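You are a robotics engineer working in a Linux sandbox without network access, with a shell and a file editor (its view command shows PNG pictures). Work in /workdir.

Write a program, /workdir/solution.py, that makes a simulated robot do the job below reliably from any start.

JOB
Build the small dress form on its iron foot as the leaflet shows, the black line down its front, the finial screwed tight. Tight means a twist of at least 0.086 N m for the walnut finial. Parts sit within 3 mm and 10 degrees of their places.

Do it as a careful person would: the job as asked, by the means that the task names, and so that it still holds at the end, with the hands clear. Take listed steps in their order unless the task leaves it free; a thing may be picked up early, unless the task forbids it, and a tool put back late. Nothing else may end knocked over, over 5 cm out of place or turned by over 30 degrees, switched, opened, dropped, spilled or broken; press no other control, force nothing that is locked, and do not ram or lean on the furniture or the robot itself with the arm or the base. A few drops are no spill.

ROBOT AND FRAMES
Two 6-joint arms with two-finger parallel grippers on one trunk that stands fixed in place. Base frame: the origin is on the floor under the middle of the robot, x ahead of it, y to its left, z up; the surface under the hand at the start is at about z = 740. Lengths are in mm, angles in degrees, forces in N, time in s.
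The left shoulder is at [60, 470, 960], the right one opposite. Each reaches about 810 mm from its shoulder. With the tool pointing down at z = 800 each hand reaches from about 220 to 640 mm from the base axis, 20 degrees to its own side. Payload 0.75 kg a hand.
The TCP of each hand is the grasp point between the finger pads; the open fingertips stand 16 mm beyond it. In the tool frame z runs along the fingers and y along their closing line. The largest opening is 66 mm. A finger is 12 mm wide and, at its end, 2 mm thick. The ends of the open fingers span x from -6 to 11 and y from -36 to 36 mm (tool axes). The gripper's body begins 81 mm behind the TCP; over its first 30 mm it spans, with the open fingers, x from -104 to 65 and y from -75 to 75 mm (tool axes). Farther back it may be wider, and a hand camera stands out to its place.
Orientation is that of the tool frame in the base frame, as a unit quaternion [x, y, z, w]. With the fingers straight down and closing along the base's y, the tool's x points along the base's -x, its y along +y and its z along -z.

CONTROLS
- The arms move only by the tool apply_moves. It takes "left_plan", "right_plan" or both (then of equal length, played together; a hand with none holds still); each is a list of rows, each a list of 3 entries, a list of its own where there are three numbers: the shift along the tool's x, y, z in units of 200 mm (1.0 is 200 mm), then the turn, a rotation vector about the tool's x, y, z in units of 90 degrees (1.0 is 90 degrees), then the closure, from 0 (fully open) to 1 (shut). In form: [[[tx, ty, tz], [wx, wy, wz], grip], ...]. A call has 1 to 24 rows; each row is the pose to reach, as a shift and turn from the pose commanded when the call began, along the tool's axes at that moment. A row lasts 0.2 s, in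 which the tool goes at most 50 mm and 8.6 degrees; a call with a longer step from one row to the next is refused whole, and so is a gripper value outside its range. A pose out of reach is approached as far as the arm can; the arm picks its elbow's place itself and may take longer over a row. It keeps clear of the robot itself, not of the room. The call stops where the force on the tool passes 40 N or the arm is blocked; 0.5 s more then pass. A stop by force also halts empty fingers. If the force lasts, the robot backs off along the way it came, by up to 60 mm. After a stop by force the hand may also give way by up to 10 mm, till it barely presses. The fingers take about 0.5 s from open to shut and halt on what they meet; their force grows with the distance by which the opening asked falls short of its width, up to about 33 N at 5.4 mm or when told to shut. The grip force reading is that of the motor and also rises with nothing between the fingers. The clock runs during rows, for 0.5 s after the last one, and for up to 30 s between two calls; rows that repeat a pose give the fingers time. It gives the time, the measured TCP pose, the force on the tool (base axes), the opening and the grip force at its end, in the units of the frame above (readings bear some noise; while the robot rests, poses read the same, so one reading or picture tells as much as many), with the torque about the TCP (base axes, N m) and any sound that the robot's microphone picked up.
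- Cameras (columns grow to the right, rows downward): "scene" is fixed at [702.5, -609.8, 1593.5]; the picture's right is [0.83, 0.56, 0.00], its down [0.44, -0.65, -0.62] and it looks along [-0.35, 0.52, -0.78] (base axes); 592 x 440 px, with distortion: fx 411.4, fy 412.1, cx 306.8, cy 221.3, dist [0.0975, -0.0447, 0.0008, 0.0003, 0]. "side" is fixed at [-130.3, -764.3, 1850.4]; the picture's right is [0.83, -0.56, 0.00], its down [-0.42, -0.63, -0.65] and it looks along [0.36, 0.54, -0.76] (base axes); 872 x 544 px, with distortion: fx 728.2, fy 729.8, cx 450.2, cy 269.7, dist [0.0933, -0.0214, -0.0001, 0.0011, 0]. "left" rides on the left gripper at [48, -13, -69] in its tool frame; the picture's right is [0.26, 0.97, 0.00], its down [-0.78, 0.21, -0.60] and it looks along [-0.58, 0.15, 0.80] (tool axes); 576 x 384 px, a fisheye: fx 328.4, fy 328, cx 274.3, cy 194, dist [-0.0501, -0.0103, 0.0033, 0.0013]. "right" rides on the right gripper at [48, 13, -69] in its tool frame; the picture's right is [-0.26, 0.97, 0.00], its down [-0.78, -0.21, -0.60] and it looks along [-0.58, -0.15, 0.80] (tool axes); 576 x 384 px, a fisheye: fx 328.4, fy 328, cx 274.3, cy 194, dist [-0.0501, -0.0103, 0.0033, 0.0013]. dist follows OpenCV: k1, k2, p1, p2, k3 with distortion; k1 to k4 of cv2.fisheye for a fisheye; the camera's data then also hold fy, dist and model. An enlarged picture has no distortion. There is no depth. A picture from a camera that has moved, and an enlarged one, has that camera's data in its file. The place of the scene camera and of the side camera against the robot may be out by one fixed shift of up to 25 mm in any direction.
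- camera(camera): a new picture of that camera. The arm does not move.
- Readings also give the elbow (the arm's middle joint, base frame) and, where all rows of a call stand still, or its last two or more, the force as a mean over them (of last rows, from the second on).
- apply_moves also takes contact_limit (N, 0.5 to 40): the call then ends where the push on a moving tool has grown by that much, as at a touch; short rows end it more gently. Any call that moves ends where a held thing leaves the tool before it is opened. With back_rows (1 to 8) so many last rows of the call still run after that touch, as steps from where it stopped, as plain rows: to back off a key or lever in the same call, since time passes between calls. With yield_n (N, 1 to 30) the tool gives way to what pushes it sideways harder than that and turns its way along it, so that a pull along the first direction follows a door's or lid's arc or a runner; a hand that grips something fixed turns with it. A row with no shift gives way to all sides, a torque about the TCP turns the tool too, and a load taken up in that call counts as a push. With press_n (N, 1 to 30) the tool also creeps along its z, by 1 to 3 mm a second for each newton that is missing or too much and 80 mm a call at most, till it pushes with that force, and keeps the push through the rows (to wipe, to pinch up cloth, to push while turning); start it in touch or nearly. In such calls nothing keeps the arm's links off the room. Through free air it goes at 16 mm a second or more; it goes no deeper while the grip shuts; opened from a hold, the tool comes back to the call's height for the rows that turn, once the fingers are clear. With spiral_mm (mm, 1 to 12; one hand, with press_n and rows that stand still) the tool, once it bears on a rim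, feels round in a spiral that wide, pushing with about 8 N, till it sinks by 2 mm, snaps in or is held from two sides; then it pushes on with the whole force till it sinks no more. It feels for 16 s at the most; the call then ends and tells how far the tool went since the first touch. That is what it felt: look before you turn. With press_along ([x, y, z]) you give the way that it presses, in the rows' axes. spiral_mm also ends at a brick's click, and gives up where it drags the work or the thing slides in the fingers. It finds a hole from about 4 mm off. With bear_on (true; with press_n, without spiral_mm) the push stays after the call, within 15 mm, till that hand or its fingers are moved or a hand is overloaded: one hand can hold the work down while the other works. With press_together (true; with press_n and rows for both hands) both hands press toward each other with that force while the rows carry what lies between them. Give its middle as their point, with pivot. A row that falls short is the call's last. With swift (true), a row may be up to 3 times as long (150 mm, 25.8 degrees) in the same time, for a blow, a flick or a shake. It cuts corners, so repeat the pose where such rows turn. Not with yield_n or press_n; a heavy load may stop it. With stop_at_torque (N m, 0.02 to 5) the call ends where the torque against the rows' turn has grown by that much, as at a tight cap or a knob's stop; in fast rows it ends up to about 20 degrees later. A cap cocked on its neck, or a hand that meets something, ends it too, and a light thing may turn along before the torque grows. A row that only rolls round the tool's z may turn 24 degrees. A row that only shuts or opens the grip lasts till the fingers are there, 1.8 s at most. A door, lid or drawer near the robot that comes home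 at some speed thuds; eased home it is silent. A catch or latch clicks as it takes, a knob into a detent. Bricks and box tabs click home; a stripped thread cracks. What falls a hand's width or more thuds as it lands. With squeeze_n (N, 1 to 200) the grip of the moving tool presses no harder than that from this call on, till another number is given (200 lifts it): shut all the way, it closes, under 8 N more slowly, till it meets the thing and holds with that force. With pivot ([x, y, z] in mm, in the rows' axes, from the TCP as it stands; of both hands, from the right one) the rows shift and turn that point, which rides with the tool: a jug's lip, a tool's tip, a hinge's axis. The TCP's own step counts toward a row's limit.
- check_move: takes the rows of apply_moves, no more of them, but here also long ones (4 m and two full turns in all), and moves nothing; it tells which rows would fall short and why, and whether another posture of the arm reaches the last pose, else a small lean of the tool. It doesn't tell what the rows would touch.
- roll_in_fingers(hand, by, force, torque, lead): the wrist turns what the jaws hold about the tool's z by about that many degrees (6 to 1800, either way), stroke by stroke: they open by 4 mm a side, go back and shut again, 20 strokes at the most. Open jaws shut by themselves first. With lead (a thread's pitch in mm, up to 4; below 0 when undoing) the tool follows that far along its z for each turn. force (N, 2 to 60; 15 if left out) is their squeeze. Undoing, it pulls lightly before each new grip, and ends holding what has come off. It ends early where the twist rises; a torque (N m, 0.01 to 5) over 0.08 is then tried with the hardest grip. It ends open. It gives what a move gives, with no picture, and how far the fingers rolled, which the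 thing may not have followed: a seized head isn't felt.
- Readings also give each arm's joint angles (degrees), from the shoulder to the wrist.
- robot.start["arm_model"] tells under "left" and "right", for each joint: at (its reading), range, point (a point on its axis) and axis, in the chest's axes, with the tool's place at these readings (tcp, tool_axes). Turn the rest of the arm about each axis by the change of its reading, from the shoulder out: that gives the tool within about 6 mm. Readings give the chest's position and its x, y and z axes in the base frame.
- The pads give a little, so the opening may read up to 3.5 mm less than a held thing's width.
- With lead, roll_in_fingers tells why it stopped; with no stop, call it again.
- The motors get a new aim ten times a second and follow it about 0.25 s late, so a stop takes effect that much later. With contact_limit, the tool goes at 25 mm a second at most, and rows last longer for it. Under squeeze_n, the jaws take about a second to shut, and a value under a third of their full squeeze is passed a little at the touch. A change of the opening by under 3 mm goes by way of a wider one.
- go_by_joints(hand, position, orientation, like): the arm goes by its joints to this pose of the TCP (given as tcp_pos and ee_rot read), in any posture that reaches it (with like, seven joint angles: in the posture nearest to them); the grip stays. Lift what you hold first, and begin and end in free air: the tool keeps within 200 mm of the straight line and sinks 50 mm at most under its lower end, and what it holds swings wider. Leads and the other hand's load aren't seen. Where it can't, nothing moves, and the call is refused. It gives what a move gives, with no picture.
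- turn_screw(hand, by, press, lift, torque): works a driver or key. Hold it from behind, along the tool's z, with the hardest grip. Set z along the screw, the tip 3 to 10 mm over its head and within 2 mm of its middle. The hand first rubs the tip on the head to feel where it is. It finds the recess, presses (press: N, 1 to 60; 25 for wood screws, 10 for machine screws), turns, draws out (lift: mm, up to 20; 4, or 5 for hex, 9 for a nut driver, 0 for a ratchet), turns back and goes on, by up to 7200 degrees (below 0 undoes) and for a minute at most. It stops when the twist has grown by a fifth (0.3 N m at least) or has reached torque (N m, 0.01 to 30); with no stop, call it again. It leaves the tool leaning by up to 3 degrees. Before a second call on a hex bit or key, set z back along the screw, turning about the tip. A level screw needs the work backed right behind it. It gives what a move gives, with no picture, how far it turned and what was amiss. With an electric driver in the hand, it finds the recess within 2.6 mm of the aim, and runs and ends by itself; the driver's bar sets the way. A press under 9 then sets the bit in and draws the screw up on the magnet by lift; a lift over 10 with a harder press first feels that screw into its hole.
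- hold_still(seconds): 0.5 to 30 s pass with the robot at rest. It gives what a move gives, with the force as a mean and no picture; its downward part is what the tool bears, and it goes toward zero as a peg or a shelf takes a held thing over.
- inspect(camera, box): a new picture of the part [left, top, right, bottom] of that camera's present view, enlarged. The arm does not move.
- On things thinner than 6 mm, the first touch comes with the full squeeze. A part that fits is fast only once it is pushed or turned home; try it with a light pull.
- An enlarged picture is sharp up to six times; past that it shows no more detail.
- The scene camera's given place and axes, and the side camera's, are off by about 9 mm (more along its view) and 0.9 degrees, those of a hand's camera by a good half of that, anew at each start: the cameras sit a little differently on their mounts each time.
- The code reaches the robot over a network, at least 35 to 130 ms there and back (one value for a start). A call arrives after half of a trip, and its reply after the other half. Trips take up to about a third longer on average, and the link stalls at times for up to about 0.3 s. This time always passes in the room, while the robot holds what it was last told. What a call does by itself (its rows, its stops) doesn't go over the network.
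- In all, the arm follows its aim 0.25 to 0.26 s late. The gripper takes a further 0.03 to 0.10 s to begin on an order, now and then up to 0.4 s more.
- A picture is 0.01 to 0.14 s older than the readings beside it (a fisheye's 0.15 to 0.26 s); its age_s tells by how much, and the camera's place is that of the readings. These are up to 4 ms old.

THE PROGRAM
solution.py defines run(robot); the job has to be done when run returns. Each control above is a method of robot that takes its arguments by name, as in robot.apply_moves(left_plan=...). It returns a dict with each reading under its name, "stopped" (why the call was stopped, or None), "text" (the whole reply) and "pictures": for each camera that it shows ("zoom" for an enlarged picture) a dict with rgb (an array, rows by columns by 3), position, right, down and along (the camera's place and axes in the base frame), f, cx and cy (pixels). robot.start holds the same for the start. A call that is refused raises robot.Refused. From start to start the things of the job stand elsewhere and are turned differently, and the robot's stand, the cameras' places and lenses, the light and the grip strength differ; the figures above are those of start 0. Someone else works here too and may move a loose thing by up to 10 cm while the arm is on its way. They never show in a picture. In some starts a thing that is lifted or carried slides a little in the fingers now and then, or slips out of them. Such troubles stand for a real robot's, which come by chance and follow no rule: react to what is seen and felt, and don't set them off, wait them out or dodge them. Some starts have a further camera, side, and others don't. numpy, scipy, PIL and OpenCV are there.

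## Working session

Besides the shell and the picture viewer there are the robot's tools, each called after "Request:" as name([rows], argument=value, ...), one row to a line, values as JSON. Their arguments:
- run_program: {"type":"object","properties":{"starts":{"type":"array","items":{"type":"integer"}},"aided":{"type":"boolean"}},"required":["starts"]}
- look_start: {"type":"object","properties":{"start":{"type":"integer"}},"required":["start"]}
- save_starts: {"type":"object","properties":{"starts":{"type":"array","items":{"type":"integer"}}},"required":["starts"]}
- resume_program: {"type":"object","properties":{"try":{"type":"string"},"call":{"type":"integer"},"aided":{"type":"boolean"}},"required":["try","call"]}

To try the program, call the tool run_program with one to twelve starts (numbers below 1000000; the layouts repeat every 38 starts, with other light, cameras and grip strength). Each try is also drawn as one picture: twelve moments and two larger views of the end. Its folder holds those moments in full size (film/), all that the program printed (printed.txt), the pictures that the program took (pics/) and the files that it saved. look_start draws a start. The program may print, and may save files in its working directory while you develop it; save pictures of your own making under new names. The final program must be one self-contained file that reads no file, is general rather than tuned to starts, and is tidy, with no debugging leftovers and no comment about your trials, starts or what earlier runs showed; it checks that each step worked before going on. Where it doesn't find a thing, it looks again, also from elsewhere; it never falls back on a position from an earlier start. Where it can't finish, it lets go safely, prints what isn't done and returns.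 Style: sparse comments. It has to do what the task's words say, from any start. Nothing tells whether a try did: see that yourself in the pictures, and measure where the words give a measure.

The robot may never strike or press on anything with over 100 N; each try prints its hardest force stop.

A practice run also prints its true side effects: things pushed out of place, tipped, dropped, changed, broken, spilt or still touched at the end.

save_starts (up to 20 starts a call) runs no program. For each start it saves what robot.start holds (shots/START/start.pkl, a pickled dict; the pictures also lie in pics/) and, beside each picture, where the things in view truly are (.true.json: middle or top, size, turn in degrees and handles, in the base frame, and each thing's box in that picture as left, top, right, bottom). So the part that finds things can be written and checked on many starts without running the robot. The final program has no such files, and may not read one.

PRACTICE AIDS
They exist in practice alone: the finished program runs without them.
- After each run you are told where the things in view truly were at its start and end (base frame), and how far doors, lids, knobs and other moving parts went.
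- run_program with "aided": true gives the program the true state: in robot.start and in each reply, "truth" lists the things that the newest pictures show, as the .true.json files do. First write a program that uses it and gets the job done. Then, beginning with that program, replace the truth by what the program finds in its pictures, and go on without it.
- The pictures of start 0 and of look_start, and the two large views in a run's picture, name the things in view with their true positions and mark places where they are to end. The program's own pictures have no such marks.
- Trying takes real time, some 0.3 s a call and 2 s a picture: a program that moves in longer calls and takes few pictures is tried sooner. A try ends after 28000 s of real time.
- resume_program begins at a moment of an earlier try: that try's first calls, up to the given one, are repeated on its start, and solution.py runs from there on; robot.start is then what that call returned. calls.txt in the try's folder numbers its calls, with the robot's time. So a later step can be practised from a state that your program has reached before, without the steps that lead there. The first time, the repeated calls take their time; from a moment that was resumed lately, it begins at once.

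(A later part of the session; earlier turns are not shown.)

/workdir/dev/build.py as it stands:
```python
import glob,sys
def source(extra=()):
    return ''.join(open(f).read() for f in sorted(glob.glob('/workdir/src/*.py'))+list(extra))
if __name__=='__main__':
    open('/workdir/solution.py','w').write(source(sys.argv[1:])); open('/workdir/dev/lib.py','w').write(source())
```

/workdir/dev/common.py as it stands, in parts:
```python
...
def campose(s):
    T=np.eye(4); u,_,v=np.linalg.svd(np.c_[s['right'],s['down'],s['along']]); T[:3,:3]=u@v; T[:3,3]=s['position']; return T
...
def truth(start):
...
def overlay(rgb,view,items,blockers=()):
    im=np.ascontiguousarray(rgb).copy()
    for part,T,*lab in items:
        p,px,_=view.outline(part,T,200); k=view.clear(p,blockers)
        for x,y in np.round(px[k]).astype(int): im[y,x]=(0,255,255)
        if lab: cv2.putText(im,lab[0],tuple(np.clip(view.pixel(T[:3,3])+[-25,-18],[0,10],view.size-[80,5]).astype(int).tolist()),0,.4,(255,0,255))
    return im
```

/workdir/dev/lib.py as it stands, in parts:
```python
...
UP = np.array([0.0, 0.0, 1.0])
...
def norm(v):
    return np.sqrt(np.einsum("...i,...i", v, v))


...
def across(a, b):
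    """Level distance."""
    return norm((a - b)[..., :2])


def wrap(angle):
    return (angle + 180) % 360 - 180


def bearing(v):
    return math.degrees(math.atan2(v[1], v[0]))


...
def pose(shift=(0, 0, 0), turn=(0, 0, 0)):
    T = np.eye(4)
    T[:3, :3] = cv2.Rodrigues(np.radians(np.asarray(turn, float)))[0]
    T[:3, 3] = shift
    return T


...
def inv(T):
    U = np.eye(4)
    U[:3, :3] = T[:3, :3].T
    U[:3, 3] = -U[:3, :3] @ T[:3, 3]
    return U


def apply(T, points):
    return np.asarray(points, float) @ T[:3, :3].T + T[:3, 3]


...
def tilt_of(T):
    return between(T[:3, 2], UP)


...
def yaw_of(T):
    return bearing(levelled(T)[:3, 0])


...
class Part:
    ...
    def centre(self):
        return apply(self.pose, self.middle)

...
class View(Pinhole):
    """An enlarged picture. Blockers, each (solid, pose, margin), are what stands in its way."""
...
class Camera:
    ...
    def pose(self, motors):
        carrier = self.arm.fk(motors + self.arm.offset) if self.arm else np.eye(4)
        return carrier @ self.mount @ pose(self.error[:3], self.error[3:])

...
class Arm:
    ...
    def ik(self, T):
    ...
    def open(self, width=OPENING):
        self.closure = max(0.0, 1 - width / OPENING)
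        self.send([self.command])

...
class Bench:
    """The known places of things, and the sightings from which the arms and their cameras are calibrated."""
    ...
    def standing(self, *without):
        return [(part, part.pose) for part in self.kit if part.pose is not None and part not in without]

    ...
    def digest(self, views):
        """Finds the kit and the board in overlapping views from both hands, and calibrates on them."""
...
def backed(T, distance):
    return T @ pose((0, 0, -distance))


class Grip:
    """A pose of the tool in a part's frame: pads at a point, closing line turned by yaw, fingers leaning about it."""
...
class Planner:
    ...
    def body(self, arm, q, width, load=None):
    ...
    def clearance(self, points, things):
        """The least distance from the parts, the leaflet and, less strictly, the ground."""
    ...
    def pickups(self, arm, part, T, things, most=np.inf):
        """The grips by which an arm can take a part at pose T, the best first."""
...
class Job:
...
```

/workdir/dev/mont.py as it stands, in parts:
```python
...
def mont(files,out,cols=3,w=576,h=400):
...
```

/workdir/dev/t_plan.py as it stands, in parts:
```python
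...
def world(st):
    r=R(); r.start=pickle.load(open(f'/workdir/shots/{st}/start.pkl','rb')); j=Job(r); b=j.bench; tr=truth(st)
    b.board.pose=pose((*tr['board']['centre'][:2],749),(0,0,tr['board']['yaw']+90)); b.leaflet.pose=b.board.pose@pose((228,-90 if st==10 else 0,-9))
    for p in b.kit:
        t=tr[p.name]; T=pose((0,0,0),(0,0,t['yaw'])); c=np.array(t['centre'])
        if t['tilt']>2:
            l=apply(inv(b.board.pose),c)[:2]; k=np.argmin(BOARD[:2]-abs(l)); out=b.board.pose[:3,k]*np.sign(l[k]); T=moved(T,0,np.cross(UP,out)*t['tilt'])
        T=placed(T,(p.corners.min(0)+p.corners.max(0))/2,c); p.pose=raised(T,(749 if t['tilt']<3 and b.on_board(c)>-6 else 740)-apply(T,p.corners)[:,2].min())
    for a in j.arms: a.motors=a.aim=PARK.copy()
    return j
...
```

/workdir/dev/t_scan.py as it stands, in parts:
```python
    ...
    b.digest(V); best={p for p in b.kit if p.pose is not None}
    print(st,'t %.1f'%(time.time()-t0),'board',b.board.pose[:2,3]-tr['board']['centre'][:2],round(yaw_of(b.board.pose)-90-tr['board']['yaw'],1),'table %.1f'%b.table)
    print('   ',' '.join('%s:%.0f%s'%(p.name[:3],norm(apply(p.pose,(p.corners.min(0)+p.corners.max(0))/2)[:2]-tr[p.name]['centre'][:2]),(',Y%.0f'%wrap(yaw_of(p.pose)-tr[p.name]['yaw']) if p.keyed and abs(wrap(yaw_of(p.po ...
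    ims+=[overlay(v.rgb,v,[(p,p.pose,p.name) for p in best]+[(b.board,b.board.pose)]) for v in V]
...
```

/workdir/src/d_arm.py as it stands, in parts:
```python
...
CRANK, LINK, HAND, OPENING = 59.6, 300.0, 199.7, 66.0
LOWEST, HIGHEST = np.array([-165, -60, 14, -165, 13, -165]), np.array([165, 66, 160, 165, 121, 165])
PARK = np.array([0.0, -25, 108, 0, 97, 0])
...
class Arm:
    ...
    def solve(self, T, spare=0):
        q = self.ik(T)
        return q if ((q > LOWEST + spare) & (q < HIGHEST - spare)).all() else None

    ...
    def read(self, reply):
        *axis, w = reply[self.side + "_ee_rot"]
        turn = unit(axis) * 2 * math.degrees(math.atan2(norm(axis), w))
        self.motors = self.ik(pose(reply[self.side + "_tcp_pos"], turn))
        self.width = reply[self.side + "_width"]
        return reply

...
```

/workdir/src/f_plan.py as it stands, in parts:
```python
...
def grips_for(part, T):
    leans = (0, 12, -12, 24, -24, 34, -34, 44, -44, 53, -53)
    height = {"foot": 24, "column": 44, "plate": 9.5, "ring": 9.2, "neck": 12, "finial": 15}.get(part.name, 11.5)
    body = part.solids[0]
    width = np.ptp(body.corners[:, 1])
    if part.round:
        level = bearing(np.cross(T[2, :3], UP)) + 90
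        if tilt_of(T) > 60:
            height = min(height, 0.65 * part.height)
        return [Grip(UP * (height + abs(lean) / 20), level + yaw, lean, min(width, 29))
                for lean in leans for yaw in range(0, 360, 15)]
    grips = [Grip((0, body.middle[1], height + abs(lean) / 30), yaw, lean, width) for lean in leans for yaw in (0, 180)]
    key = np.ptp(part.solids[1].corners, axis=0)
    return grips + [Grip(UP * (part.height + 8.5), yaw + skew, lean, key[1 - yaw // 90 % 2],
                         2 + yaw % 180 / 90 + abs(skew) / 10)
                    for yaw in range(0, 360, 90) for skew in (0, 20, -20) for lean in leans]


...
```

```bash
cd /workdir; tail -n +18 runs/007_start0/log.txt | cut -c1-170; echo; tail -n +18 runs/007_start6/log.txt | cut -c1-170 | head -70
```

```text
  38.0 c24 site right [ 410.5 -191.3  749. ] [322.1 -37.7 749. ]
  38.0 c24 == TAKE shoulder right grip(z12 y0 l0 o66) [ 354.8 -266.2  749.1]
  51.6 c26 look 1 right shoulder q0.87 s1.00 [-1.1 -0.1  0. ] [0.1 0.1 0.3]
  55.7 c29 closed w 44.4 [-0.6 -0.3  0.6] [0.1 0.2 0.1]
  56.6 c30 put [ 339.7 -364.7  749. ]
  58.2 c32 look 2 right shoulder q0.85 s0.89 [-1.  -1.1 -0.7] [ 4.2 -4.3 -0.4]
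  63.1 c36 == TAKE foot right grip(z25 y130 l15 o51) [522.6 -58.1 749.1]
  66.6 c38 look 3 right foot q0.79 s0.98 [-1.8 -1.7 -0. ] [ 0.2 -0.1 -0.1]
  71.7 c42 closed w 26.6 [ 0.1 -0.4 -0.8] [-0.2 -0.2  0.3]
  81.0 c48 look 4 right foot q0.82 s1.00 [-4.1 -1.3 -0.4] [ 0.1 -0.2 -2.3]
  82.5 c50 look 5 right foot q0.92 s0.96 [-0.   0.1 -0.3] [ 0.   0.1 -0.1]
  82.5 c50 == TAKE column right grip(z45 y392 l24 o51) [375.   63.7 749.1]
  85.2 c52 look 6 right column q0.89 s1.00 [-0.9 -1.6  0.8] [ 0.3 -0.2  0.1]
  88.8 c55 closed w 25.8 [-0.2 -0.7 -0.5] [0. 0. 0.]
  89.7 c56 put [359.9   3.4 749. ]
  91.1 c58 look 7 right column q0.85 s0.88 [-1.  -0.9  0.1] [ 0.3 -0.1 -0.2]
  96.4 c62 == TAKE column right grip(z44 y395 l0 o51) [359.9   3.4 749. ]
  98.3 c64 look 8 right column q0.81 s1.00 [0.2 2.  0.8] [0.  0.1 0. ]
 102.3 c67 closed w 25.6 [-0.9  0.8  0.6] [ 0.2 -0.  -0. ]
 107.6 c70 look 9 right column q0.85 s0.86 [0.1 0.9 0.7] [ 0.2 -0.2 -0.1]
 110.2 c72 trim [-0.7  1.2 -0.3] 11.3 0.2
 111.2 c73 trim [ 0.5 -0.  -0. ] 11.2 0.2
 112.2 c74 trim [ 1.2  0.7 -0. ] 9.8 0.3
 113.1 c75 trim [ 1.2  0.7 -0. ] 9.8 0.3
 114.1 c77 watch 10
 115.9 c78 down [1.1 1.6 1. ] [ 0.2 -0.1  0. ]
 117.2 c79 pressed [1.7 2.1 0.7] [ 0.3 -0.3  0. ]
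 117.2 c80 watch 11
 121.7 c85 look 12 right column q0.85 s1.00 [0.5 2.5 1.4] [0.7 0.4 0.2]
 121.7 c85 seated column [0.5 2.5 1.4] [0.7 0.4 0.2]
 121.7 c85 == TAKE plate left grip(z10 y180 l24 o66) [407.1 268.2 749.1]
 124.8 c86 Traceback (most recent call last):
  File "solution.py", line 1675, in run
    _run(Spy(robot))
    ~~~~^^^^^^^^^^^^
  File "solution.py", line 1566, in run
    Job(robot).work()
    ~~~~~~~~~~~~~~~^^
  File "solution.py", line 1555, in work
    self.step()
    ~~~~~~~~~^^
  File "solution.py", line 1548, in step
    self.relocate(part)
    ~~~~~~~~~~~~~^^^^^^
  File "solution.py", line 1394, in relocate
    self.carry(part, *move)
    ~~~~~~~~~~^^^^^^^^^^^^^
  File "solution.py", line 1398, in carry
    self.pick(arm, part, grip)
    ~~~~~~~~~^^^^^^^^^^^^^^^^^
  File "solution.py", line 1358, in pick
    self.close_on(arm, part, grip)
    ~~~~~~~~~~~~~^^^^^^^^^^^^^^^^^
  File "solution.py", line 1634, in g
    r = f(self, *a, **k)
  File "solution.py", line 1331, in close_on
    self.go(arm, backed(part.pose @ grip.pose, STANDOFF))
    ~~~~~~~^^^^^^^^^^^^^^^^^^^^^^^^^^^^^^^^^^^^^^^^^^^^^^
  File "solution.py", line 1253, in go
    arm.travel(self.plan.route(arm, q))
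    ~~~~~~~~~~^^^^^^^^^^^^^^^^^^^^^^^^^
  File "solution.py", line 659, in travel
    self.follow(np.transpose([np.interp(at, run, column) for column in dense.T]), int(k == calls - 1))
    ~~~~~~~~~~~^^^^^^^^^^^^^^^^^^^^^^^^^^^^^^^^^^^^^^^^^^^^^^^^^^^^^^^^^^^^^^^^^^^^^^^^^^^^^^^^^^^^^^^
  File "solution.py", line 645, in follow
    self.send(commands + commands[-1:] * rest)
    ~~~~~~~~~^^^^^^^^^^^^^^^^^^^^^^^^^^^^^^^^^
  File "solution.py", line 631, in send
    reply = self.read(self.robot.apply_moves(**{self.side + "_plan": rows}, **options))
                      ~~~~~~~~~~~~~~~~~~~~~~^^^^^^^^^^^^^^^^^^^^^^^^^^^^^^^^^^^^^^^^^^
  File "solution.py", line 1615, in call
    r = f(**k)
           ~~~~~~~~~~~~^^
Refused: row 1 steps farther than a row can; nothing moved


  93.8 c57 site right [ 448.3 -232.2  749.2] [318.7 -38.7 749.2]
  93.8 c57 == TAKE belly right grip(z12 y180 l0 o66) [ 413.3 -229.5  749.4]
 103.0 c60 look 1 right belly q0.89 s1.00 [-1.6  0.6 -1.3] [ 0.6 -0.1  0.3]
 107.2 c63 closed w 48.4 [-0.6  0.2  0.3] [ 0.2 -0.3  0.3]
 108.2 c64 put [ 540.3 -385.4  749.2]
 110.5 c66 look 2 right belly q0.84 s0.90 [-1.5  0.4 -1.1] [ 0.1 -0.1 -0.2]
 116.5 c70 == TAKE foot right grip(z25 y124 l12 o51) [ 519.6 -160.5  749.4]
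 118.8 c72 look 3 right foot q0.75 s1.00 [ 0.5  0.4 -1.3] [0.3 0.1 0. ]
 122.6 c75 closed w 26.5 [ 2.6 -0.7  1.2] [ 0.3 -0.2 -0.5]
 130.4 c81 look 4 right foot q0.77 s1.00 [-5.9  0.2 -0.8] [0.  0.1 4.1]
 132.1 c83 look 5 right foot q0.85 s0.96 [ 0.2  0.4 -1.5] [0.2 0.1 0.3]
 132.1 c83 == TAKE column right grip(z44 y60 l0 o51) [423.4 -77.  749.4]
 134.4 c85 look 6 right column q0.82 s1.00 [-1.   0.3 -0.4] [ 0.1  0.2 -0.7]
 138.7 c88 closed w 25.7 [-0.9 -1.5 -1.9] [-0.4  0.2  0. ]
 142.7 c91 look 7 right column q0.77 s0.87 [-0.5  2.8  0.1] [ 0.4 -0.2  0.2]
 145.5 c93 trim [-0.6  0.2  0.2] 13.3 0.2
 146.5 c94 trim [0.2 0.3 0.1] 12.4 0.2
 146.5 c95 watch 8
 148.6 c96 down [1.2 0.5 0.8] [ 0.1 -0.4  0. ]
 150.0 c97 pressed [2.1 0.5 0.2] [ 0.2 -0.6  0. ]
 150.0 c98 watch 9
 155.2 c103 look 10 right column q0.85 s1.00 [ 0.5 -0.2  1.4] [ 0.5  1.  -0.5]
 155.2 c103 seated column [ 0.5 -0.2  1.4] [ 0.5  1.  -0.5]
 155.2 c103 == TAKE plate left grip(z11 y0 l34 o66) [578.8 121.7 749.4]
 163.4 c106 look 11 left plate q0.79 s1.00 [ 1.3  4.6 -2.2] [-0.6  0.   1.5]
 167.7 c109 closed w 51.5 [ 0.1 -0.2 -0.8] [0.2 0.  0. ]
 168.7 c110 put [336.2  23.6 749.2]
 171.7 c112 look 12 left plate q0.62 s0.93 [ 0.3 -2.8 -2.9] [-0.7 -0.2 -0.5]
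 177.1 c116 == TAKE plate right grip(z10 y0 l0 o66) [336.2  23.6 749.2]
 185.3 c119 look 13 right plate q0.84 s1.00 [-1.6 -4.9  0.4] [ 0.6  0.4 -1. ]
 189.8 c122 closed w 51.1 [-0.4 -0.1 -1.4] [-0.2  0.1 -0.1]
 194.0 c125 look 14 right plate q0.88 s0.94 [ 1.9 -0.8  0.2] [0.4 0.4 0.1]
 196.8 c127 trim [ 0.2 -0.9  0. ] 13.2 0.1
 197.8 c128 trim [0.5 0.6 0. ] 11.4 0.0
 198.8 c129 trim [0.6 0.8 0. ] 11.2 0.2
 199.8 c130 trim [ 0.7  0.9 -0.1] 10.8 0.1
 200.8 c132 watch 15
 202.7 c133 down [4.1 2.2 7.8] [ 0.6 -1.2  0.1]
 203.9 c134 pressed [ 4.5  3.8 -2.6] [ 0.7 -1.2  0. ]
 203.9 c135 watch 16
 208.4 c140 look 17 right plate NONE
 208.4 c140 TROUBLE the plate is not on its seat
 208.4 c140 == TAKE plate right grip(z10 y0 l0 o66) [ 442.7 -232.   824.3]
 209.8 c142 look 18 right plate NONE
 209.8 c142 TROUBLE the plate is not where it was
 209.8 c143 == TAKE finial right grip(z15 y47 l0 o49) [ 354.  -128.8  749.4]
 216.6 c145 look 19 right finial q0.79 s1.00 [-0.3  0.9 -2.3] [-0.1 -2.5 -1.1]
 222.2 c149 closed w 24.6 [-2.7 -0.7 -1.4] [-0.3  0.3 -0.1]
 223.2 c150 put [438.3 -58.2 749.2]
 225.2 c152 look 20 right finial q0.82 s0.72 [-1.6  0.4  0.9] [-0.6 -0.7 -0. ]
 230.3 c156 TROUBLE no arm can bring the plate within reach
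 230.3 c156 TROUBLE no arm can bring the plate within reach
 230.3 c156 TROUBLE no arm can bring the plate within reach
 230.3 c156 TROUBLE no arm can bring the plate within reach
 230.3 c156 Traceback (most recent call last):
  File "solution.py", line 1675, in run
    _run(Spy(robot))
    ~~~~^^^^^^^^^^^^
  File "solution.py", line 1566, in run
    Job(robot).work()
    ~~~~~~~~~~~~~~~^^
  File "solution.py", line 1555, in work
    self.step()
    ~~~~~~~~~^^
  File "solution.py", line 1548, in step
    self.relocate(part)
    ~~~~~~~~~~~~~^^^^^^
  File "solution.py", line 1393, in relocate
    raise Trouble(f"no arm can bring the {wanted.name} within reach")
<run_path>.Trouble: no arm can bring the plate within reach
```

```bash
cd /workdir; ls runs/007_start1/pics | head -40 | tr '\n' ' '; (cd runs/007_start1; ls pics | sort -n | tail -n +140 | sed 's|^|pics/|' | xargs rm -f; ls v | sort -n | tail -n +30 | sed 's|^|v/|' | xargs rm -f); ls runs/007_start6/v; cd runs/007_start6/v; python3 /workdir/dev/mont.py 4 400 400 008*.jpg 009*.jpg 010*.jpg 013*.jpg 014*.jpg 015*.jpg 016*.jpg 017*.jpg; cat /workdir/dev/mont.py
```

```text
000_left.json 000_left.png 000_right.json 000_right.png 000_scene.json 000_scene.png 000_side.json 000_side.png 003_zoom.json 003_zoom.png 006_zoom.json 006_zoom.png 010_zoom.json 010_zoom.png 012_zoom.json 012_zoom.png 014_zoom.json 014_zoom.png 018_zoom.json 018_zoom.png 021_zoom.json 021_zoom.png 023_zoom.json 023_zoom.png 025_zoom.json 025_zoom.png 028_zoom.json 028_zoom.png 030_zoom.json 030_zoom.png 031_zoom.json 031_zoom.png 032_zoom.json 032_zoom.png 033_zoom.json 033_zoom.png 034_zoom.json 034_zoom.png 035_zoom.json 035_zoom.png 001_belly.jpg
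002_belly.jpg
003_foot.jpg
004_foot.jpg
005_foot.jpg
006_column.jpg
007_column.jpg
008_w_column_hover.jpg
009_w_column_pressed.jpg
010_column.jpg
011_plate.jpg
012.pkl
012_plate.jpg
013_plate.jpg
014_plate.jpg
015_w_plate_hover.jpg
016_w_plate_pressed.jpg
017.pkl
017_plate.jpg
018.pkl
018_plate.jpg
019_finial.jpg
020_finial.jpg
import sys
from PIL import Image, ImageDraw
def mont(files,out,cols=3,w=576,h=400):
    rows=(len(files)+cols-1)//cols
    W=Image.new('RGB',(w*cols,h*rows))
    for i,f in enumerate(files):
        im=Image.open(f).convert('RGB') if isinstance(f,str) else Image.fromarray(f)
        s=min(w/im.width,h/im.height)
        if abs(s-1)>0.01: im=im.resize((int(im.width*s),int(im.height*s)),Image.LANCZOS)
        ImageDraw.Draw(im).text((3,3),f.split('/')[-1] if isinstance(f,str) else str(i),fill=(255,0,255))
        W.paste(im,((i%cols)*w,(i//cols)*h))
    W.save(out)
if __name__=='__main__':
    cols,w,h=map(int,sys.argv[1:4])
    mont(sys.argv[4:],'/tmp/m.png',cols,w,h)
```

View /tmp/m.png

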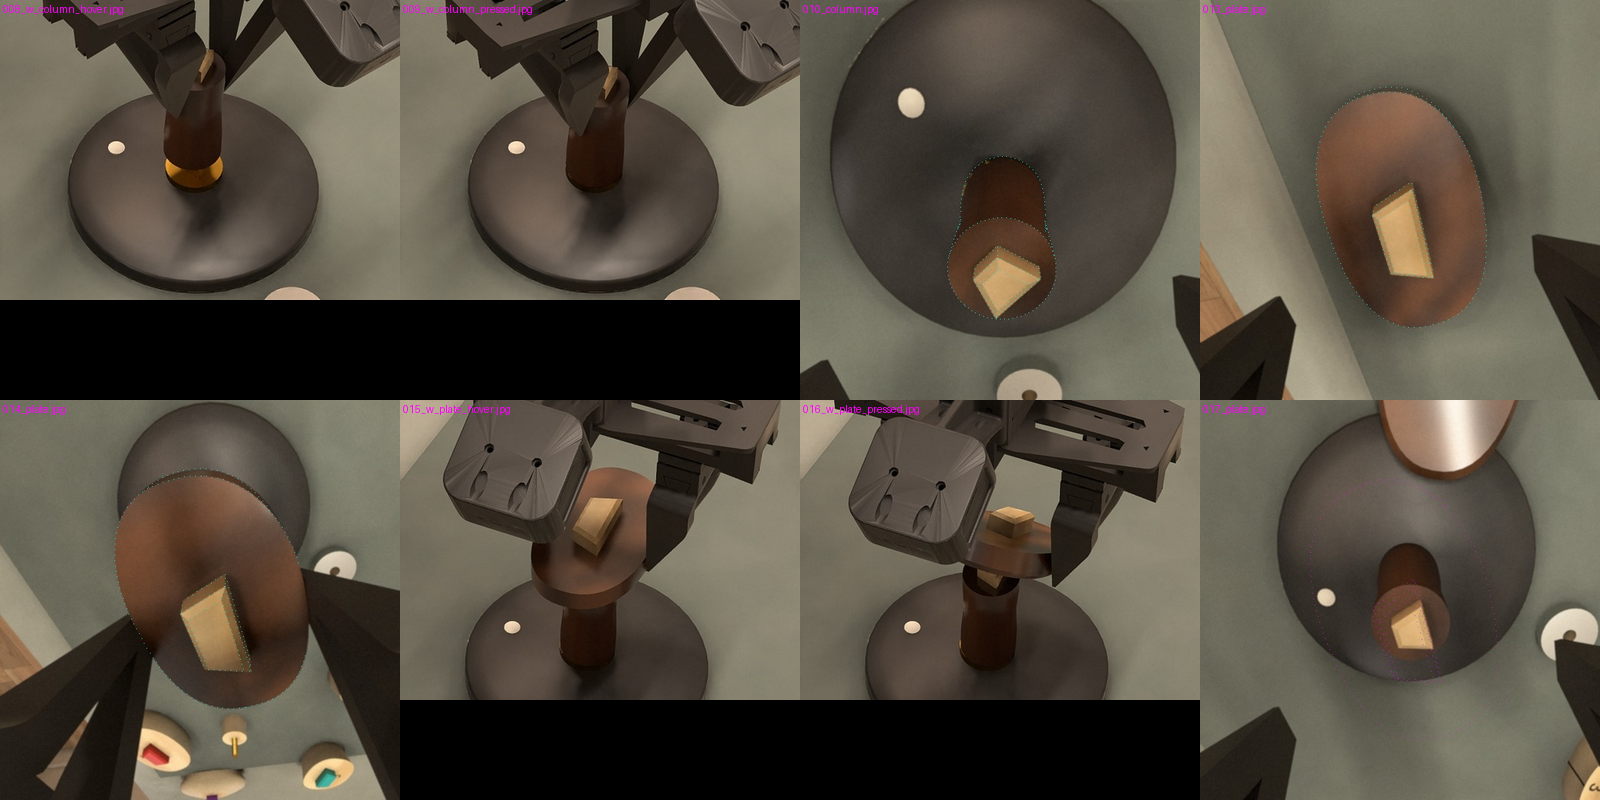

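```bash
cd /workdir; head -c 1500 runs/007_start1/calls.txt; echo; cat runs/007_start1/pics/006_zoom.json; echo; head -18 runs/007_start6/log.txt; head -18 runs/007_start0/log.txt | cut -c1-120 | sed -n '1,2p;16,17p'; ls runs/007_start1/pics | grep png | head -30 | tr '\n' ' '; ls runs/007_start6/pics | grep png | head -30 | tr '\n' ' '; cd runs/007_start1/pics; python3 /workdir/dev/mont.py 5 340 340 $(ls 0*zoom.png | head -10)
```

```text
1 2.3 s go_by_joints
2 3.5 s go_by_joints
3 3.5 s inspect
4 8.6 s apply_moves
5 8.6 s inspect
6 12.0 s apply_moves
7 15.6 s apply_moves
8 15.6 s inspect
9 17.8 s apply_moves
10 17.9 s inspect
11 19.7 s apply_moves
12 19.7 s inspect
13 23.6 s apply_moves
14 27.2 s apply_moves
15 27.3 s inspect
16 31.9 s apply_moves
17 31.9 s inspect
18 34.1 s apply_moves
19 34.2 s inspect
20 36.0 s apply_moves
21 36.0 s inspect
22 38.8 s apply_moves
23 51.9 s inspect
24 52.0 s inspect
25 52.2 s inspect
26 52.9 s inspect
27 53.8 s inspect
28 54.5 s inspect
29 55.4 s inspect
30 56.4 s inspect
31 57.4 s inspect
32 58.5 s inspect
33 59.5 s inspect
34 60.4 s inspect
35 61.1 s inspect
36 61.9 s inspect
37 62.7 s inspect
38 63.6 s inspect
39 64.3 s inspect
40 65.0 s inspect
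41 67.5 s apply_moves
42 67.6 s inspect
43 70.3 s apply_moves
44 70.4 s inspect
45 73.7 s apply_moves
46 73.8 s inspect
47 76.6 s apply_moves
48 76.7 s inspect
49 79.9 s apply_moves
50 80.0 s inspect
51 83.2 s apply_moves
52 83.2 s inspect
53 87.0 s apply_moves
54 90.1 s apply_moves
55 90.2 s inspect
56 91.4 s apply_moves
57 93.0 s apply_moves
58 94.4 s apply_moves
59 95.4 s apply_moves
60 96.8 s apply_moves
61 96.8 s inspect
62 98.0 s apply_moves
63 99.2 s apply_moves
64 101.0 s apply_moves
65 102.6 s apply_moves
66 104.4 s apply_moves
67 104.4 s inspect
68 105.6 s apply_moves
69 107.2 s apply_moves
70 108.7 s apply_moves
71 109.6 s apply_moves
72 112.0 s apply_moves
73 112.1 s inspect
74 113.3 s apply_moves
75 114.6 s apply_move
{"position": [381.1, 239.8, 1119.8], "right": [0.9864, -0.0753, 0.1466], "down": [-0.0674, -0.996, -0.0582], "along": [0.1503, 0.0475, -0.9874], "f": 359.8, "cx": 382.7, "cy": 256.7, "age_s": 0.216}
  93.8 c57 cal left [-1.5  0.4 -0.2  4.2 -0.2  1.3] [ 2.9 -2.8  0.2  0.1  0.2  0.1] 740.4
  93.8 c57 cal right [ 0.   0.1 -0.1 -1.   1.1  2.1] [ 2.  -4.8 -3.9  0.2 -0.  -0. ] 740.4
  93.8 c57   foot [ 519.6 -160.5  749.4] -90.7 0.0
  93.8 c57   column [423.4 -77.  749.4] -18.2 0.0
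  93.8 c57   plate [578.8 121.7 749.4] -74.6 0.0
  93.8 c57   hem [ 329.  -448.1  749.4] -69.5 0.0
  93.8 c57   hip [450.8 103.1 749.4] 119.0 0.0
  93.8 c57   belly [ 413.3 -229.5  749.4] -92.3 0.0
  93.8 c57   waist [405.7 236.3 747. ] 11.8 17.2
  93.8 c57   rib [ 506.  -539.5  749.4] 65.2 0.0
  93.8 c57   bust [535.2 -29.5 749.4] 135.9 0.0
  93.8 c57   shoulder [ 361.5 -565.1  746.3] 1.5 12.6
  93.8 c57   neck MISSING
  93.8 c57   ring [ 414.  -448.9  749.4] -0.7 0.0
  93.8 c57   finial [ 354.  -128.8  749.4] 1.1 0.0
  93.8 c57   board [ 458.7 -160.4  749.2] -0.0 0.0
  93.8 c57   leaflet [710.3 -99.4 743.7] -18.4 0.0
  93.8 c57 site right [ 448.3 -232.2  749.2] [318.7 -38.7 749.2]
  38.0 c24 cal left [-0.5  0.1  0.1  2.   0.  -6.2] [ 1.9  1.   1.  -0.4 -0.1 -0.2] 740.1
  38.0 c24 cal right [ 0.5  0.2 -0.1 -1.1 -0.3 -3.7] [ 2.1 -1.2  0.7 -0.1  0.  -0.1] 740.1
  38.0 c24   board [462.1 -57.9 749. ] 0.0 0.0
  38.0 c24   leaflet [ 702.2 -101.7  740.3] -1.2 0.0
000_left.png 000_right.png 000_scene.png 000_side.png 003_zoom.png 006_zoom.png 010_zoom.png 012_zoom.png 014_zoom.png 018_zoom.png 021_zoom.png 023_zoom.png 025_zoom.png 028_zoom.png 030_zoom.png 031_zoom.png 032_zoom.png 033_zoom.png 034_zoom.png 035_zoom.png 036_zoom.png 037_zoom.png 039_zoom.png 040_zoom.png 041_zoom.png 042_zoom.png 043_zoom.png 044_zoom.png 046_zoom.png 047_zoom.png 000_left.png 000_right.png 000_scene.png 000_side.png 003_zoom.png 006_zoom.png 010_zoom.png 012_zoom.png 014_zoom.png 018_zoom.png 021_zoom.png 023_zoom.png 025_zoom.png 028_zoom.png 030_zoom.png 031_zoom.png 032_zoom.png 033_zoom.png 034_zoom.png 035_zoom.png 036_zoom.png 037_zoom.png 039_zoom.png 040_zoom.png 041_zoom.png 042_zoom.png 043_zoom.png 044_zoom.png 046_zoom.png 047_zoom.png 
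```

View /tmp/m.png

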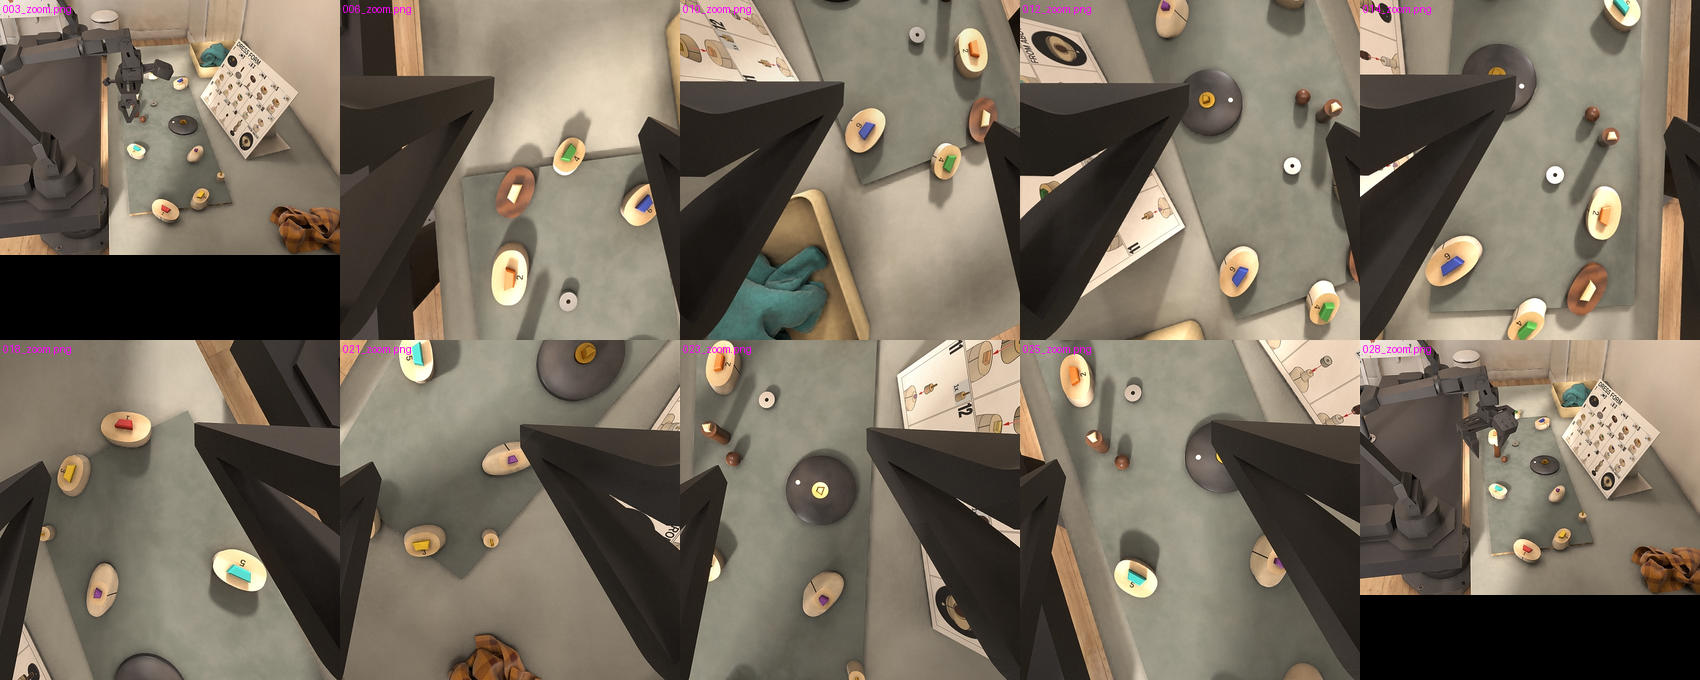

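```bash
cd /workdir; cat > /tmp/d1.py <<'E'
import sys; sys.path.insert(0,'/workdir/dev')
from t_plan import *
for st in range(20):
    j=world(st); pl,b=j.plan,j.bench
    foot=b.kit[0]; o=[]
    for p in b.kit[1:]:
        n=[]
        for a in j.arms:
            g=list(pl.pickups(a,p,p.pose,b.standing(p))); g0=list(pl.pickups(a,p,p.pose,[]))
            n.append((len(g),len(g0),min([abs(x.lean) for x in g] or [99]),round(across(p.centre,a.shoulder))))
        if min(x[2] for x in n)>40: o.append((p.name,p.centre.round().tolist(),round(tilt_of(p.pose)),n))
    print(st,'foot',foot.centre[:2].round(),[round(across(foot.centre,a.shoulder)) for a in j.arms],o)
E
python3 /tmp/d1.py
```

```text
0 foot [522. -60.] [703, 618] []
1 foot [ 504. -142.] [756, 552] []
2 foot [461. -71.] [673, 566] [('ring', [593.0, 48.0, 745.0], 0, [(0, 0, 99, 680), (0, 0, 99, 743)])]
3 foot [518.  94.] [592, 726] []
4 foot [569.  -7.] [698, 688] []
5 foot [522. -10.] [666, 652] [('ring', [625.0, 104.0, 754.0], 0, [(0, 0, 99, 673), (0, 0, 99, 805)])]
6 foot [ 522. -160.] [781, 556] []
7 foot [501.  62.] [601, 691] []
8 foot [505. -75.] [704, 595] [('column', [592.0, 36.0, 768.0], 0, [(2, 3, 44, 686), (0, 0, 99, 734)])]
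9 foot [522.  40.] [631, 688] [('neck', [367.0, -373.0, 753.0], 93, [(0, 0, 99, 897), (2, 2, 53, 322)])]
10 foot [558. 284.] [531, 904] [('column', [656.0, 428.0, 753.0], 90, [(0, 0, 99, 597), (0, 0, 99, 1077)]), ('belly', [563.0, 17.0, 761.0], 0, [(0, 0, 99, 676), (0, 0, 99, 700)])]
11 foot [514. -38.] [681, 627] []
12 foot [555. -67.] [730, 638] []
13 foot [ 522. -110.] [742, 586] []
14 foot [504.  38.] [620, 675] []
15 foot [510.   8.] [645, 656] []
16 foot [545.  12.] [667, 684] []
17 foot [534.   5.] [664, 671] []
18 foot [536.   5.] [666, 673] []
19 foot [516.  -9.] [661, 648] [('ring', [615.0, 43.0, 754.0], 0, [(0, 0, 99, 700), (0, 0, 99, 756)])]
```

```bash
cd /workdir; cat > /tmp/d2.py <<'E'
import sys; sys.path.insert(0,'/workdir/dev')
from t_plan import *
for st,k in ((5,11),(19,11),(2,11),(16,0)):
    j=world(st); pl,b=j.plan,j.bench; p=b.kit[k]; a=j.arms[0]
    out=bearing(p.centre-a.shoulder)-yaw_of(p.pose)
    for lean in (24,29,34,39,44,53):
        g=Grip(UP*((9.2 if k else 24)+lean/20),out,lean,29); T=p.pose@g.pose; q=a.ik(T); q2=a.ik(backed(T,60)); B=pl.body(a,q,53); 
        print(st,p.name,lean,q,q2[[2,4]],'clear %.1f'%pl.clearance(B,[]),'lowest',apply(inv(T),B[B[:,2].argmin()]),B[:,2].min().round(1))
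E
python3 /tmp/d2.py; python3 - <<'E'
import pickle
s=pickle.load(open('/workdir/shots/0/start.pkl','rb')); print(s['arm_model']['right']['range'],s['arm_model']['right']['at'])
E
```

```text
5 ring 24 [-32.94  66.85  37.04  -0.    52.11   0.  ] [51.99 50.05] clear 4.8 lowest [ 8.  26.5 16. ] 750.8
5 ring 29 [-32.94  62.04  48.36  -0.    40.6    0.  ] [62.52 38.86] clear 4.9 lowest [ 8.  26.5 16. ] 750.9
5 ring 34 [-32.94  58.96  56.57  -0.    30.47   0.  ] [70.94 28.45] clear 5.0 lowest [ 8.  26.5 16. ] 751.0
5 ring 39 [-32.94  56.91  63.08  -0.    21.01   0.  ] [77.95 18.47] clear 5.2 lowest [ 8.  26.5 16. ] 751.2
5 ring 44 [-32.94  55.64  68.39  -0.    11.98   0.  ] [83.84  8.75] clear 5.5 lowest [ 8.  26.5 16. ] 751.5
5 ring 53 [ -32.94   54.98   75.54 -180.      3.52  180.  ] [92.04  8.28] clear 6.2 lowest [ 8.  26.5 16. ] 752.2
19 ring 24 [-37.58  79.59  11.24  -0.    65.17   0.  ] [33.03 59.42] clear 4.9 lowest [18.68 26.5  11.06] 750.9
19 ring 29 [-37.58  73.46  25.14   0.    52.4   -0.  ] [49.03 45.5 ] clear 4.9 lowest [ 8.  26.5 16. ] 750.9
19 ring 34 [-37.58  66.75  40.58   0.    38.67  -0.  ] [59.69 34.02] clear 5.0 lowest [ 8.  26.5 16. ] 751.0
19 ring 39 [-37.58  63.3   49.78   0.    27.92  -0.  ] [67.97 23.47] clear 5.2 lowest [ 8.  26.5 16. ] 751.2
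19 ring 44 [-37.58  61.22  56.59  -0.    18.19   0.  ] [74.69 13.42] clear 5.5 lowest [ 8.  26.5 16. ] 751.5
19 ring 53 [-37.58  59.65  65.26  -0.     2.09   0.  ] [83.81  3.86] clear 6.2 lowest [ 8.  26.5 16. ] 752.2
2 ring 24 [-38.37  70.93  30.47   0.    54.6   -0.  ] [48.63 50.83] clear 1.7 lowest [ 8.  26.5 16. ] 741.8
2 ring 29 [-38.37  65.03  44.01   0.    41.95  -0.  ] [59.8  39.29] clear 1.3 lowest [ 8.  26.5 16. ] 741.9
2 ring 34 [-38.37  61.58  52.98   0.    31.43  -0.  ] [68.52 28.71] clear 1.0 lowest [ 8.  26.5 16. ] 742.0
2 ring 39 [-38.37  59.35  59.87   0.    21.78  -0.  ] [75.69 18.63] clear 0.6 lowest [ 8.  26.5 16. ] 742.2
2 ring 44 [-38.37  57.98  65.39   0.    12.64  -0.  ] [81.66  8.86] clear 0.3 lowest [ 8.  26.5 16. ] 742.5
2 ring 53 [ -38.37   57.22   72.72  180.      2.94 -180.  ] [89.89  8.18] clear -1.3 lowest [  8.  -26.5  16. ] 743.2
16 foot 24 [-43.37  63.02  41.86   0.    51.12  -0.  ] [54.49 50.35] clear 19.6 lowest [ 8.  26.5 16. ] 765.6
16 foot 29 [-43.37  58.76  52.     0.    40.24  -0.  ] [64.65 39.4 ] clear 19.7 lowest [ 8.  26.5 16. ] 765.7
16 foot 34 [-43.37  55.88  59.74   0.    30.38  -0.  ] [72.91 29.12] clear 19.8 lowest [ 8.  26.5 16. ] 765.8
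16 foot 39 [-43.37  53.92  66.02   0.    21.07  -0.  ] [79.87 19.22] clear 20.0 lowest [ 8.  26.5 16. ] 766.0
16 foot 44 [-43.37  52.69  71.21   0.    12.11  -0.  ] [85.77  9.54] clear 20.3 lowest [ 8.  26.5 16. ] 766.3
16 foot 53 [ -43.37   52.02   78.33  180.      3.36 -180.  ] [94.09  7.51] clear 21.0 lowest [ 8.  26.5 16. ] 767.0
[[-175.0, 175.0], [-104.0, 70.0], [0.0, 0.0], [2.0, 178.0], [-175.0, 175.0], [-105.0, 126.0], [-175.0, 175.0]] [30.97, -1.06, 0.0, 105.36, -0.02, 76.75, 30.81]
```

```bash
cd /workdir; python3 - <<'E'
s=open('src/d_arm.py').read()
s=s.replace("np.array([165, 66, 160, 165, 121, 165])","np.array([165, 68, 160, 165, 121, 165])")
s=s.replace("""        q = self.ik(T)
        return q if""","""        q, spare = self.ik(T), spare * np.array([1, 0.25, 0.8, 1, 0.5, 1])
        return q if""")
open('src/d_arm.py','w').write(s)
s=open('src/f_plan.py').read()
s=s.replace("(0, 12, -12, 24, -24, 34, -34, 44, -44, 53, -53)","(0, 12, -12, 22, -22, 30, -30, 37, -37, 44, -44, 53, -53)")
open('src/f_plan.py','w').write(s)
E
(timeout 200 python3 dev/t_plan.py 0 1 2 3 4 5 6 7 8 9 > /tmp/a.txt &) ; timeout 200 python3 dev/t_plan.py 10 11 12 13 14 15 16 17 18 19 | cut -c1-230; sleep 5; cut -c1-230 /tmp/a.txt
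```

```text
10 l 451,464 d209 ! nec:l0 ! FAIL column no arm can bring the column within reach [655.5 428.  753.5] | rows 19 t0.5
11 r 447,-274 d245 ! sho:r0 foot12 col:l0 pla:l12 hip:r37 wai:l12 rib:r-37 bus:l12 nec:r30 | rows 682 t2.6
12 r 383,-150 d190 ! hem:r0 ! nec:r0 foot15 col:l0 pla:l0 hip:r37 bel:r0 wai:l0 rib:r12 bus:l0 sho:r0 fin:r-12 | rows 784 t3.2
13 r 431,-202 d129 ! hem:r0 ! sho:r0 foot12 col:r30 pla:l12 hip:l-12 wai:l22 bus:r12 | rows 587 t1.9
14 l 433,232 d207 ! pla:l0 foot12 hem:r0 bel:r12 rib:l22 sho:r0 nec:r0 | rows 600 t1.6
15 l 369,143 d195 ! hip:l0 foot15 hem:r0 bel:r0 rib:r0 sho:r0 nec:r0 rin:l37 | rows 640 t2.1
16 r 433,-216 d254 ! sho:r0 foot30 col:l0 pla:l22 hip:l22 wai:l-22 FAIL neck the right arm finds no free way [ 308. -214.  759.] | rows 559 t1.9
17 l 430,210 d230 ! hip:l0 foot21 col:l12 pla:l0 hem:r0 bel:r0 wai:l0 rib:r0 sho:r0 nec:r0 | rows 691 t2.1
18 l 430,209 d229 ! col:l0 ! pla:l0 foot24 hem:r0 bel:r12P wai:l-37 rib:r0 sho:r0 nec:r0 | rows 731 t2.1
19 r 383,-162 d202 foot18 col:l0 pla:l0 hip:l0 bel:r12 wai:l0 bus:l0 rin:l37 fin:r12 | rows 701 t2.3
0 r 410,-193 d173 ! sho:r0 foot12 col:r12 pla:l12 hip:r37 wai:l0 | rows 574 t2.1
1 r 434,-206 d94 foot12 pla:l0 hip:r12 wai:l0 bus:l0 | rows 641 t1.9
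2 r 383,-151 d111 ! bel:r0 foot12 col:l0 pla:r22 hip:l0 wai:l0 rib:r12P bus:r30 rin:l30 | rows 625 t2.3
3 l 447,227 d150 ! pla:l0 ! bus:l0 foot12 hem:l22 bel:r0 rib:r0 sho:r12 nec:r12 FAIL finial the left arm finds no free way [343.  145.  761.5] | rows 570 t1.8
4 l 436,234 d275 ! pla:l0 foot33 hem:r0 bel:r12P rib:r0 sho:r0 nec:r0 | rows 686 t1.7
5 r 431,-204 d215 ! hem:r0 ! nec:r0 foot18 col:l22 pla:r12 hip:l0 wai:r30 bus:l0 sho:r0P rin:l30 fin:r12 | rows 734 t2.4
6 r 389,-252 d161 ! bel:r0 foot12 pla:l22 hip:l0 wai:l0 bus:l37 rin:r-12 | rows 609 t2.1
7 l 415,179 d145 ! fin:l0 foot12 pla:l12 hem:r0 bel:r0 rib:r0 sho:l22 nec:r0 rin:l44 | rows 678 t2.0
8 r 422,-193 d144 ! hem:r0 foot12 col:l30 pla:l0 hip:l12 bel:r0 wai:l0 bus:r22 | rows 704 t2.0
9 l 410,173 d173 ! bus:l0 ! rin:l0 ! fin:l0 foot12 pla:l12 hem:r0 bel:r0 rib:r0 sho:l12 nec:r53 | rows 666 t2.3
```

```bash
cd /workdir; cat > dev/t_survey.py <<'E'
import sys; sys.path.insert(0,'/workdir/dev')
from common import *
import glob,lib
class R: pass
def pic(f):
    d=json.load(open(f[:-3]+'json')); d['rgb']=cv2.imread(f)[...,::-1].copy(); return d
def views_of(run):
    st=int(run.split('start')[1]); r=R(); d=f'/workdir/runs/{run}'
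    r.start=pickle.load(open(d+'/start.pkl' if os.path.exists(d+'/start.pkl') else f'/workdir/shots/{st}/start.pkl','rb'))
    j=Job(r); V=[]
    for f in sorted(glob.glob(d+'/pics/0*_zoom.png'))[:11]:
        s=pic(f)
        if s['position'][2]>1400:
            if V: break
            continue
        a=j.arms[len(V)//4]; a.motors=a.ik(campose(s)@inv(a.camera.mount)); v=View(s,a.camera); v.rgb=s['rgb']; V.append(v)
    return st,j,V
def report(b,tr):
    o=[]
    for p in b.kit:
        if p.pose is None: o.append(p.name+':MISSING'); continue
        t=tr[p.name]; e=norm(apply(p.pose,(p.corners.min(0)+p.corners.max(0))/2)[:2]-t['centre'][:2]); y=wrap(yaw_of(p.pose)-t['yaw'])*p.keyed; k=tilt_of(p.pose)
        if e>9 or abs(y)>6 or abs(k-t['tilt'])>5: o.append('%s:%.0f,Y%.0f,T%.0f/%d'%(p.name,e,y,k,t['tilt']))
    return ' '.join(o)
if __name__=='__main__':
  verbose='-v' in sys.argv; ims=[]
  if verbose:
    sc=Bench.scan
    def scan(s,view,*a,**k):
        h=sc(s,view,*a,**k); print('  v',V.index(view),' '.join('%s%s(%.2f z%.0f)'%(p.name[:4],'' if norm(f.pose[:2,3]-tr[p.name]['centre'][:2])<40 else '-FALSE',f.quality,f.pose[2,3]) for p,f in h)); return h
    Bench.scan=scan
  for run in [a for a in sys.argv[1:] if a!='-v']:
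    st,j,V=views_of(os.path.basename(run)); b=j.bench; tr=truth(st); t0=time.time(); b.digest(V)
    print(st,'t %.1f'%(time.time()-t0),'board',b.board.pose[:2,3]-tr['board']['centre'][:2],round(yaw_of(b.board.pose)-90-tr['board']['yaw'],1),'table %.1f'%b.table,report(b,tr))
    ims=[overlay(v.rgb,v,[(p,T,p.name) for p,T in b.standing()]+[(b.board,b.board.pose)]) for v in V]
  mont(ims[:8],'/tmp/m.png',4,440,440)
E
python3 dev/t_survey.py -v 007_start1 007_start6
```

```text
  v 0 hip(0.83 z754) bell-FALSE(0.62 z777) wais(0.73 z756)
  v 1 bust(0.76 z753) bust(0.76 z753)
  v 2 foot(0.80 z749) foot(0.80 z749) shou(0.84 z744) shou(0.84 z744)
  v 3 rib(0.84 z754)
  v 4 hem(0.91 z742) hem(0.91 z742)
  v 5 
  v 6 
  v 7 
  v 0 ring(0.87 z755)
  v 1 ring(0.82 z752)
  v 2 colu(0.72 z747) neck-FALSE(0.92 z785) neck-FALSE(0.70 z795) neck-FALSE(0.92 z785) ring(0.93 z748) ring(0.93 z748) fini(0.97 z738) fini-FALSE(0.71 z737)
  v 3 neck-FALSE(0.83 z792) ring(0.93 z753) fini(0.98 z740)
  v 4 
  v 5 neck(0.92 z748) ring-FALSE(0.76 z699) fini-FALSE(0.84 z727)
  v 6 neck-FALSE(0.78 z772) ring(0.90 z751) fini(0.98 z740) fini-FALSE(0.71 z770)
  v 7 ring(0.92 z750) fini(0.98 z740)
1 t 12.9 board [-0.14 -2.18] 0.1 table 743.0 plate:MISSING belly:737,Y-168,T0/0
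  v 0 hip(0.73 z747) wais(0.72 z740)
  v 1 bust(0.71 z768) bust(0.71 z768)
  v 2 foot(0.85 z760) bell(0.75 z769)
  v 3 
  v 4 hem(0.79 z747) rib(0.68 z738) shou(0.81 z732)
  v 5 
  v 6 
  v 7 
  v 0 fini-FALSE(0.72 z748)
  v 1 plat(0.69 z746)
  v 2 colu(0.68 z753) neck-FALSE(0.82 z806) ring(0.86 z753) ring(0.86 z753) ring-FALSE(0.83 z772) fini(0.98 z734) fini(0.98 z734)
  v 3 ring-FALSE(0.86 z774) ring(0.86 z751) fini(0.99 z735) fini(0.99 z735) fini(0.99 z735)
  v 4 neck(0.89 z756) ring(0.84 z757) ring-FALSE(0.93 z715) fini-FALSE(0.99 z753)
  v 5 neck(0.90 z755) neck(0.90 z755) ring(0.81 z746) ring(0.81 z746) ring-FALSE(0.90 z715) fini-FALSE(0.95 z748) fini-FALSE(0.95 z748)
  v 6 colu(0.70 z749) neck(0.85 z748) ring(0.90 z748) fini(0.98 z736) fini-FALSE(0.71 z746)
  v 7 neck(0.87 z747) fini(0.99 z732)
6 t 11.0 board [-2.28 -0.9 ] -0.2 table 740.4 neck:MISSING ring:197,Y-0,T0/0
```

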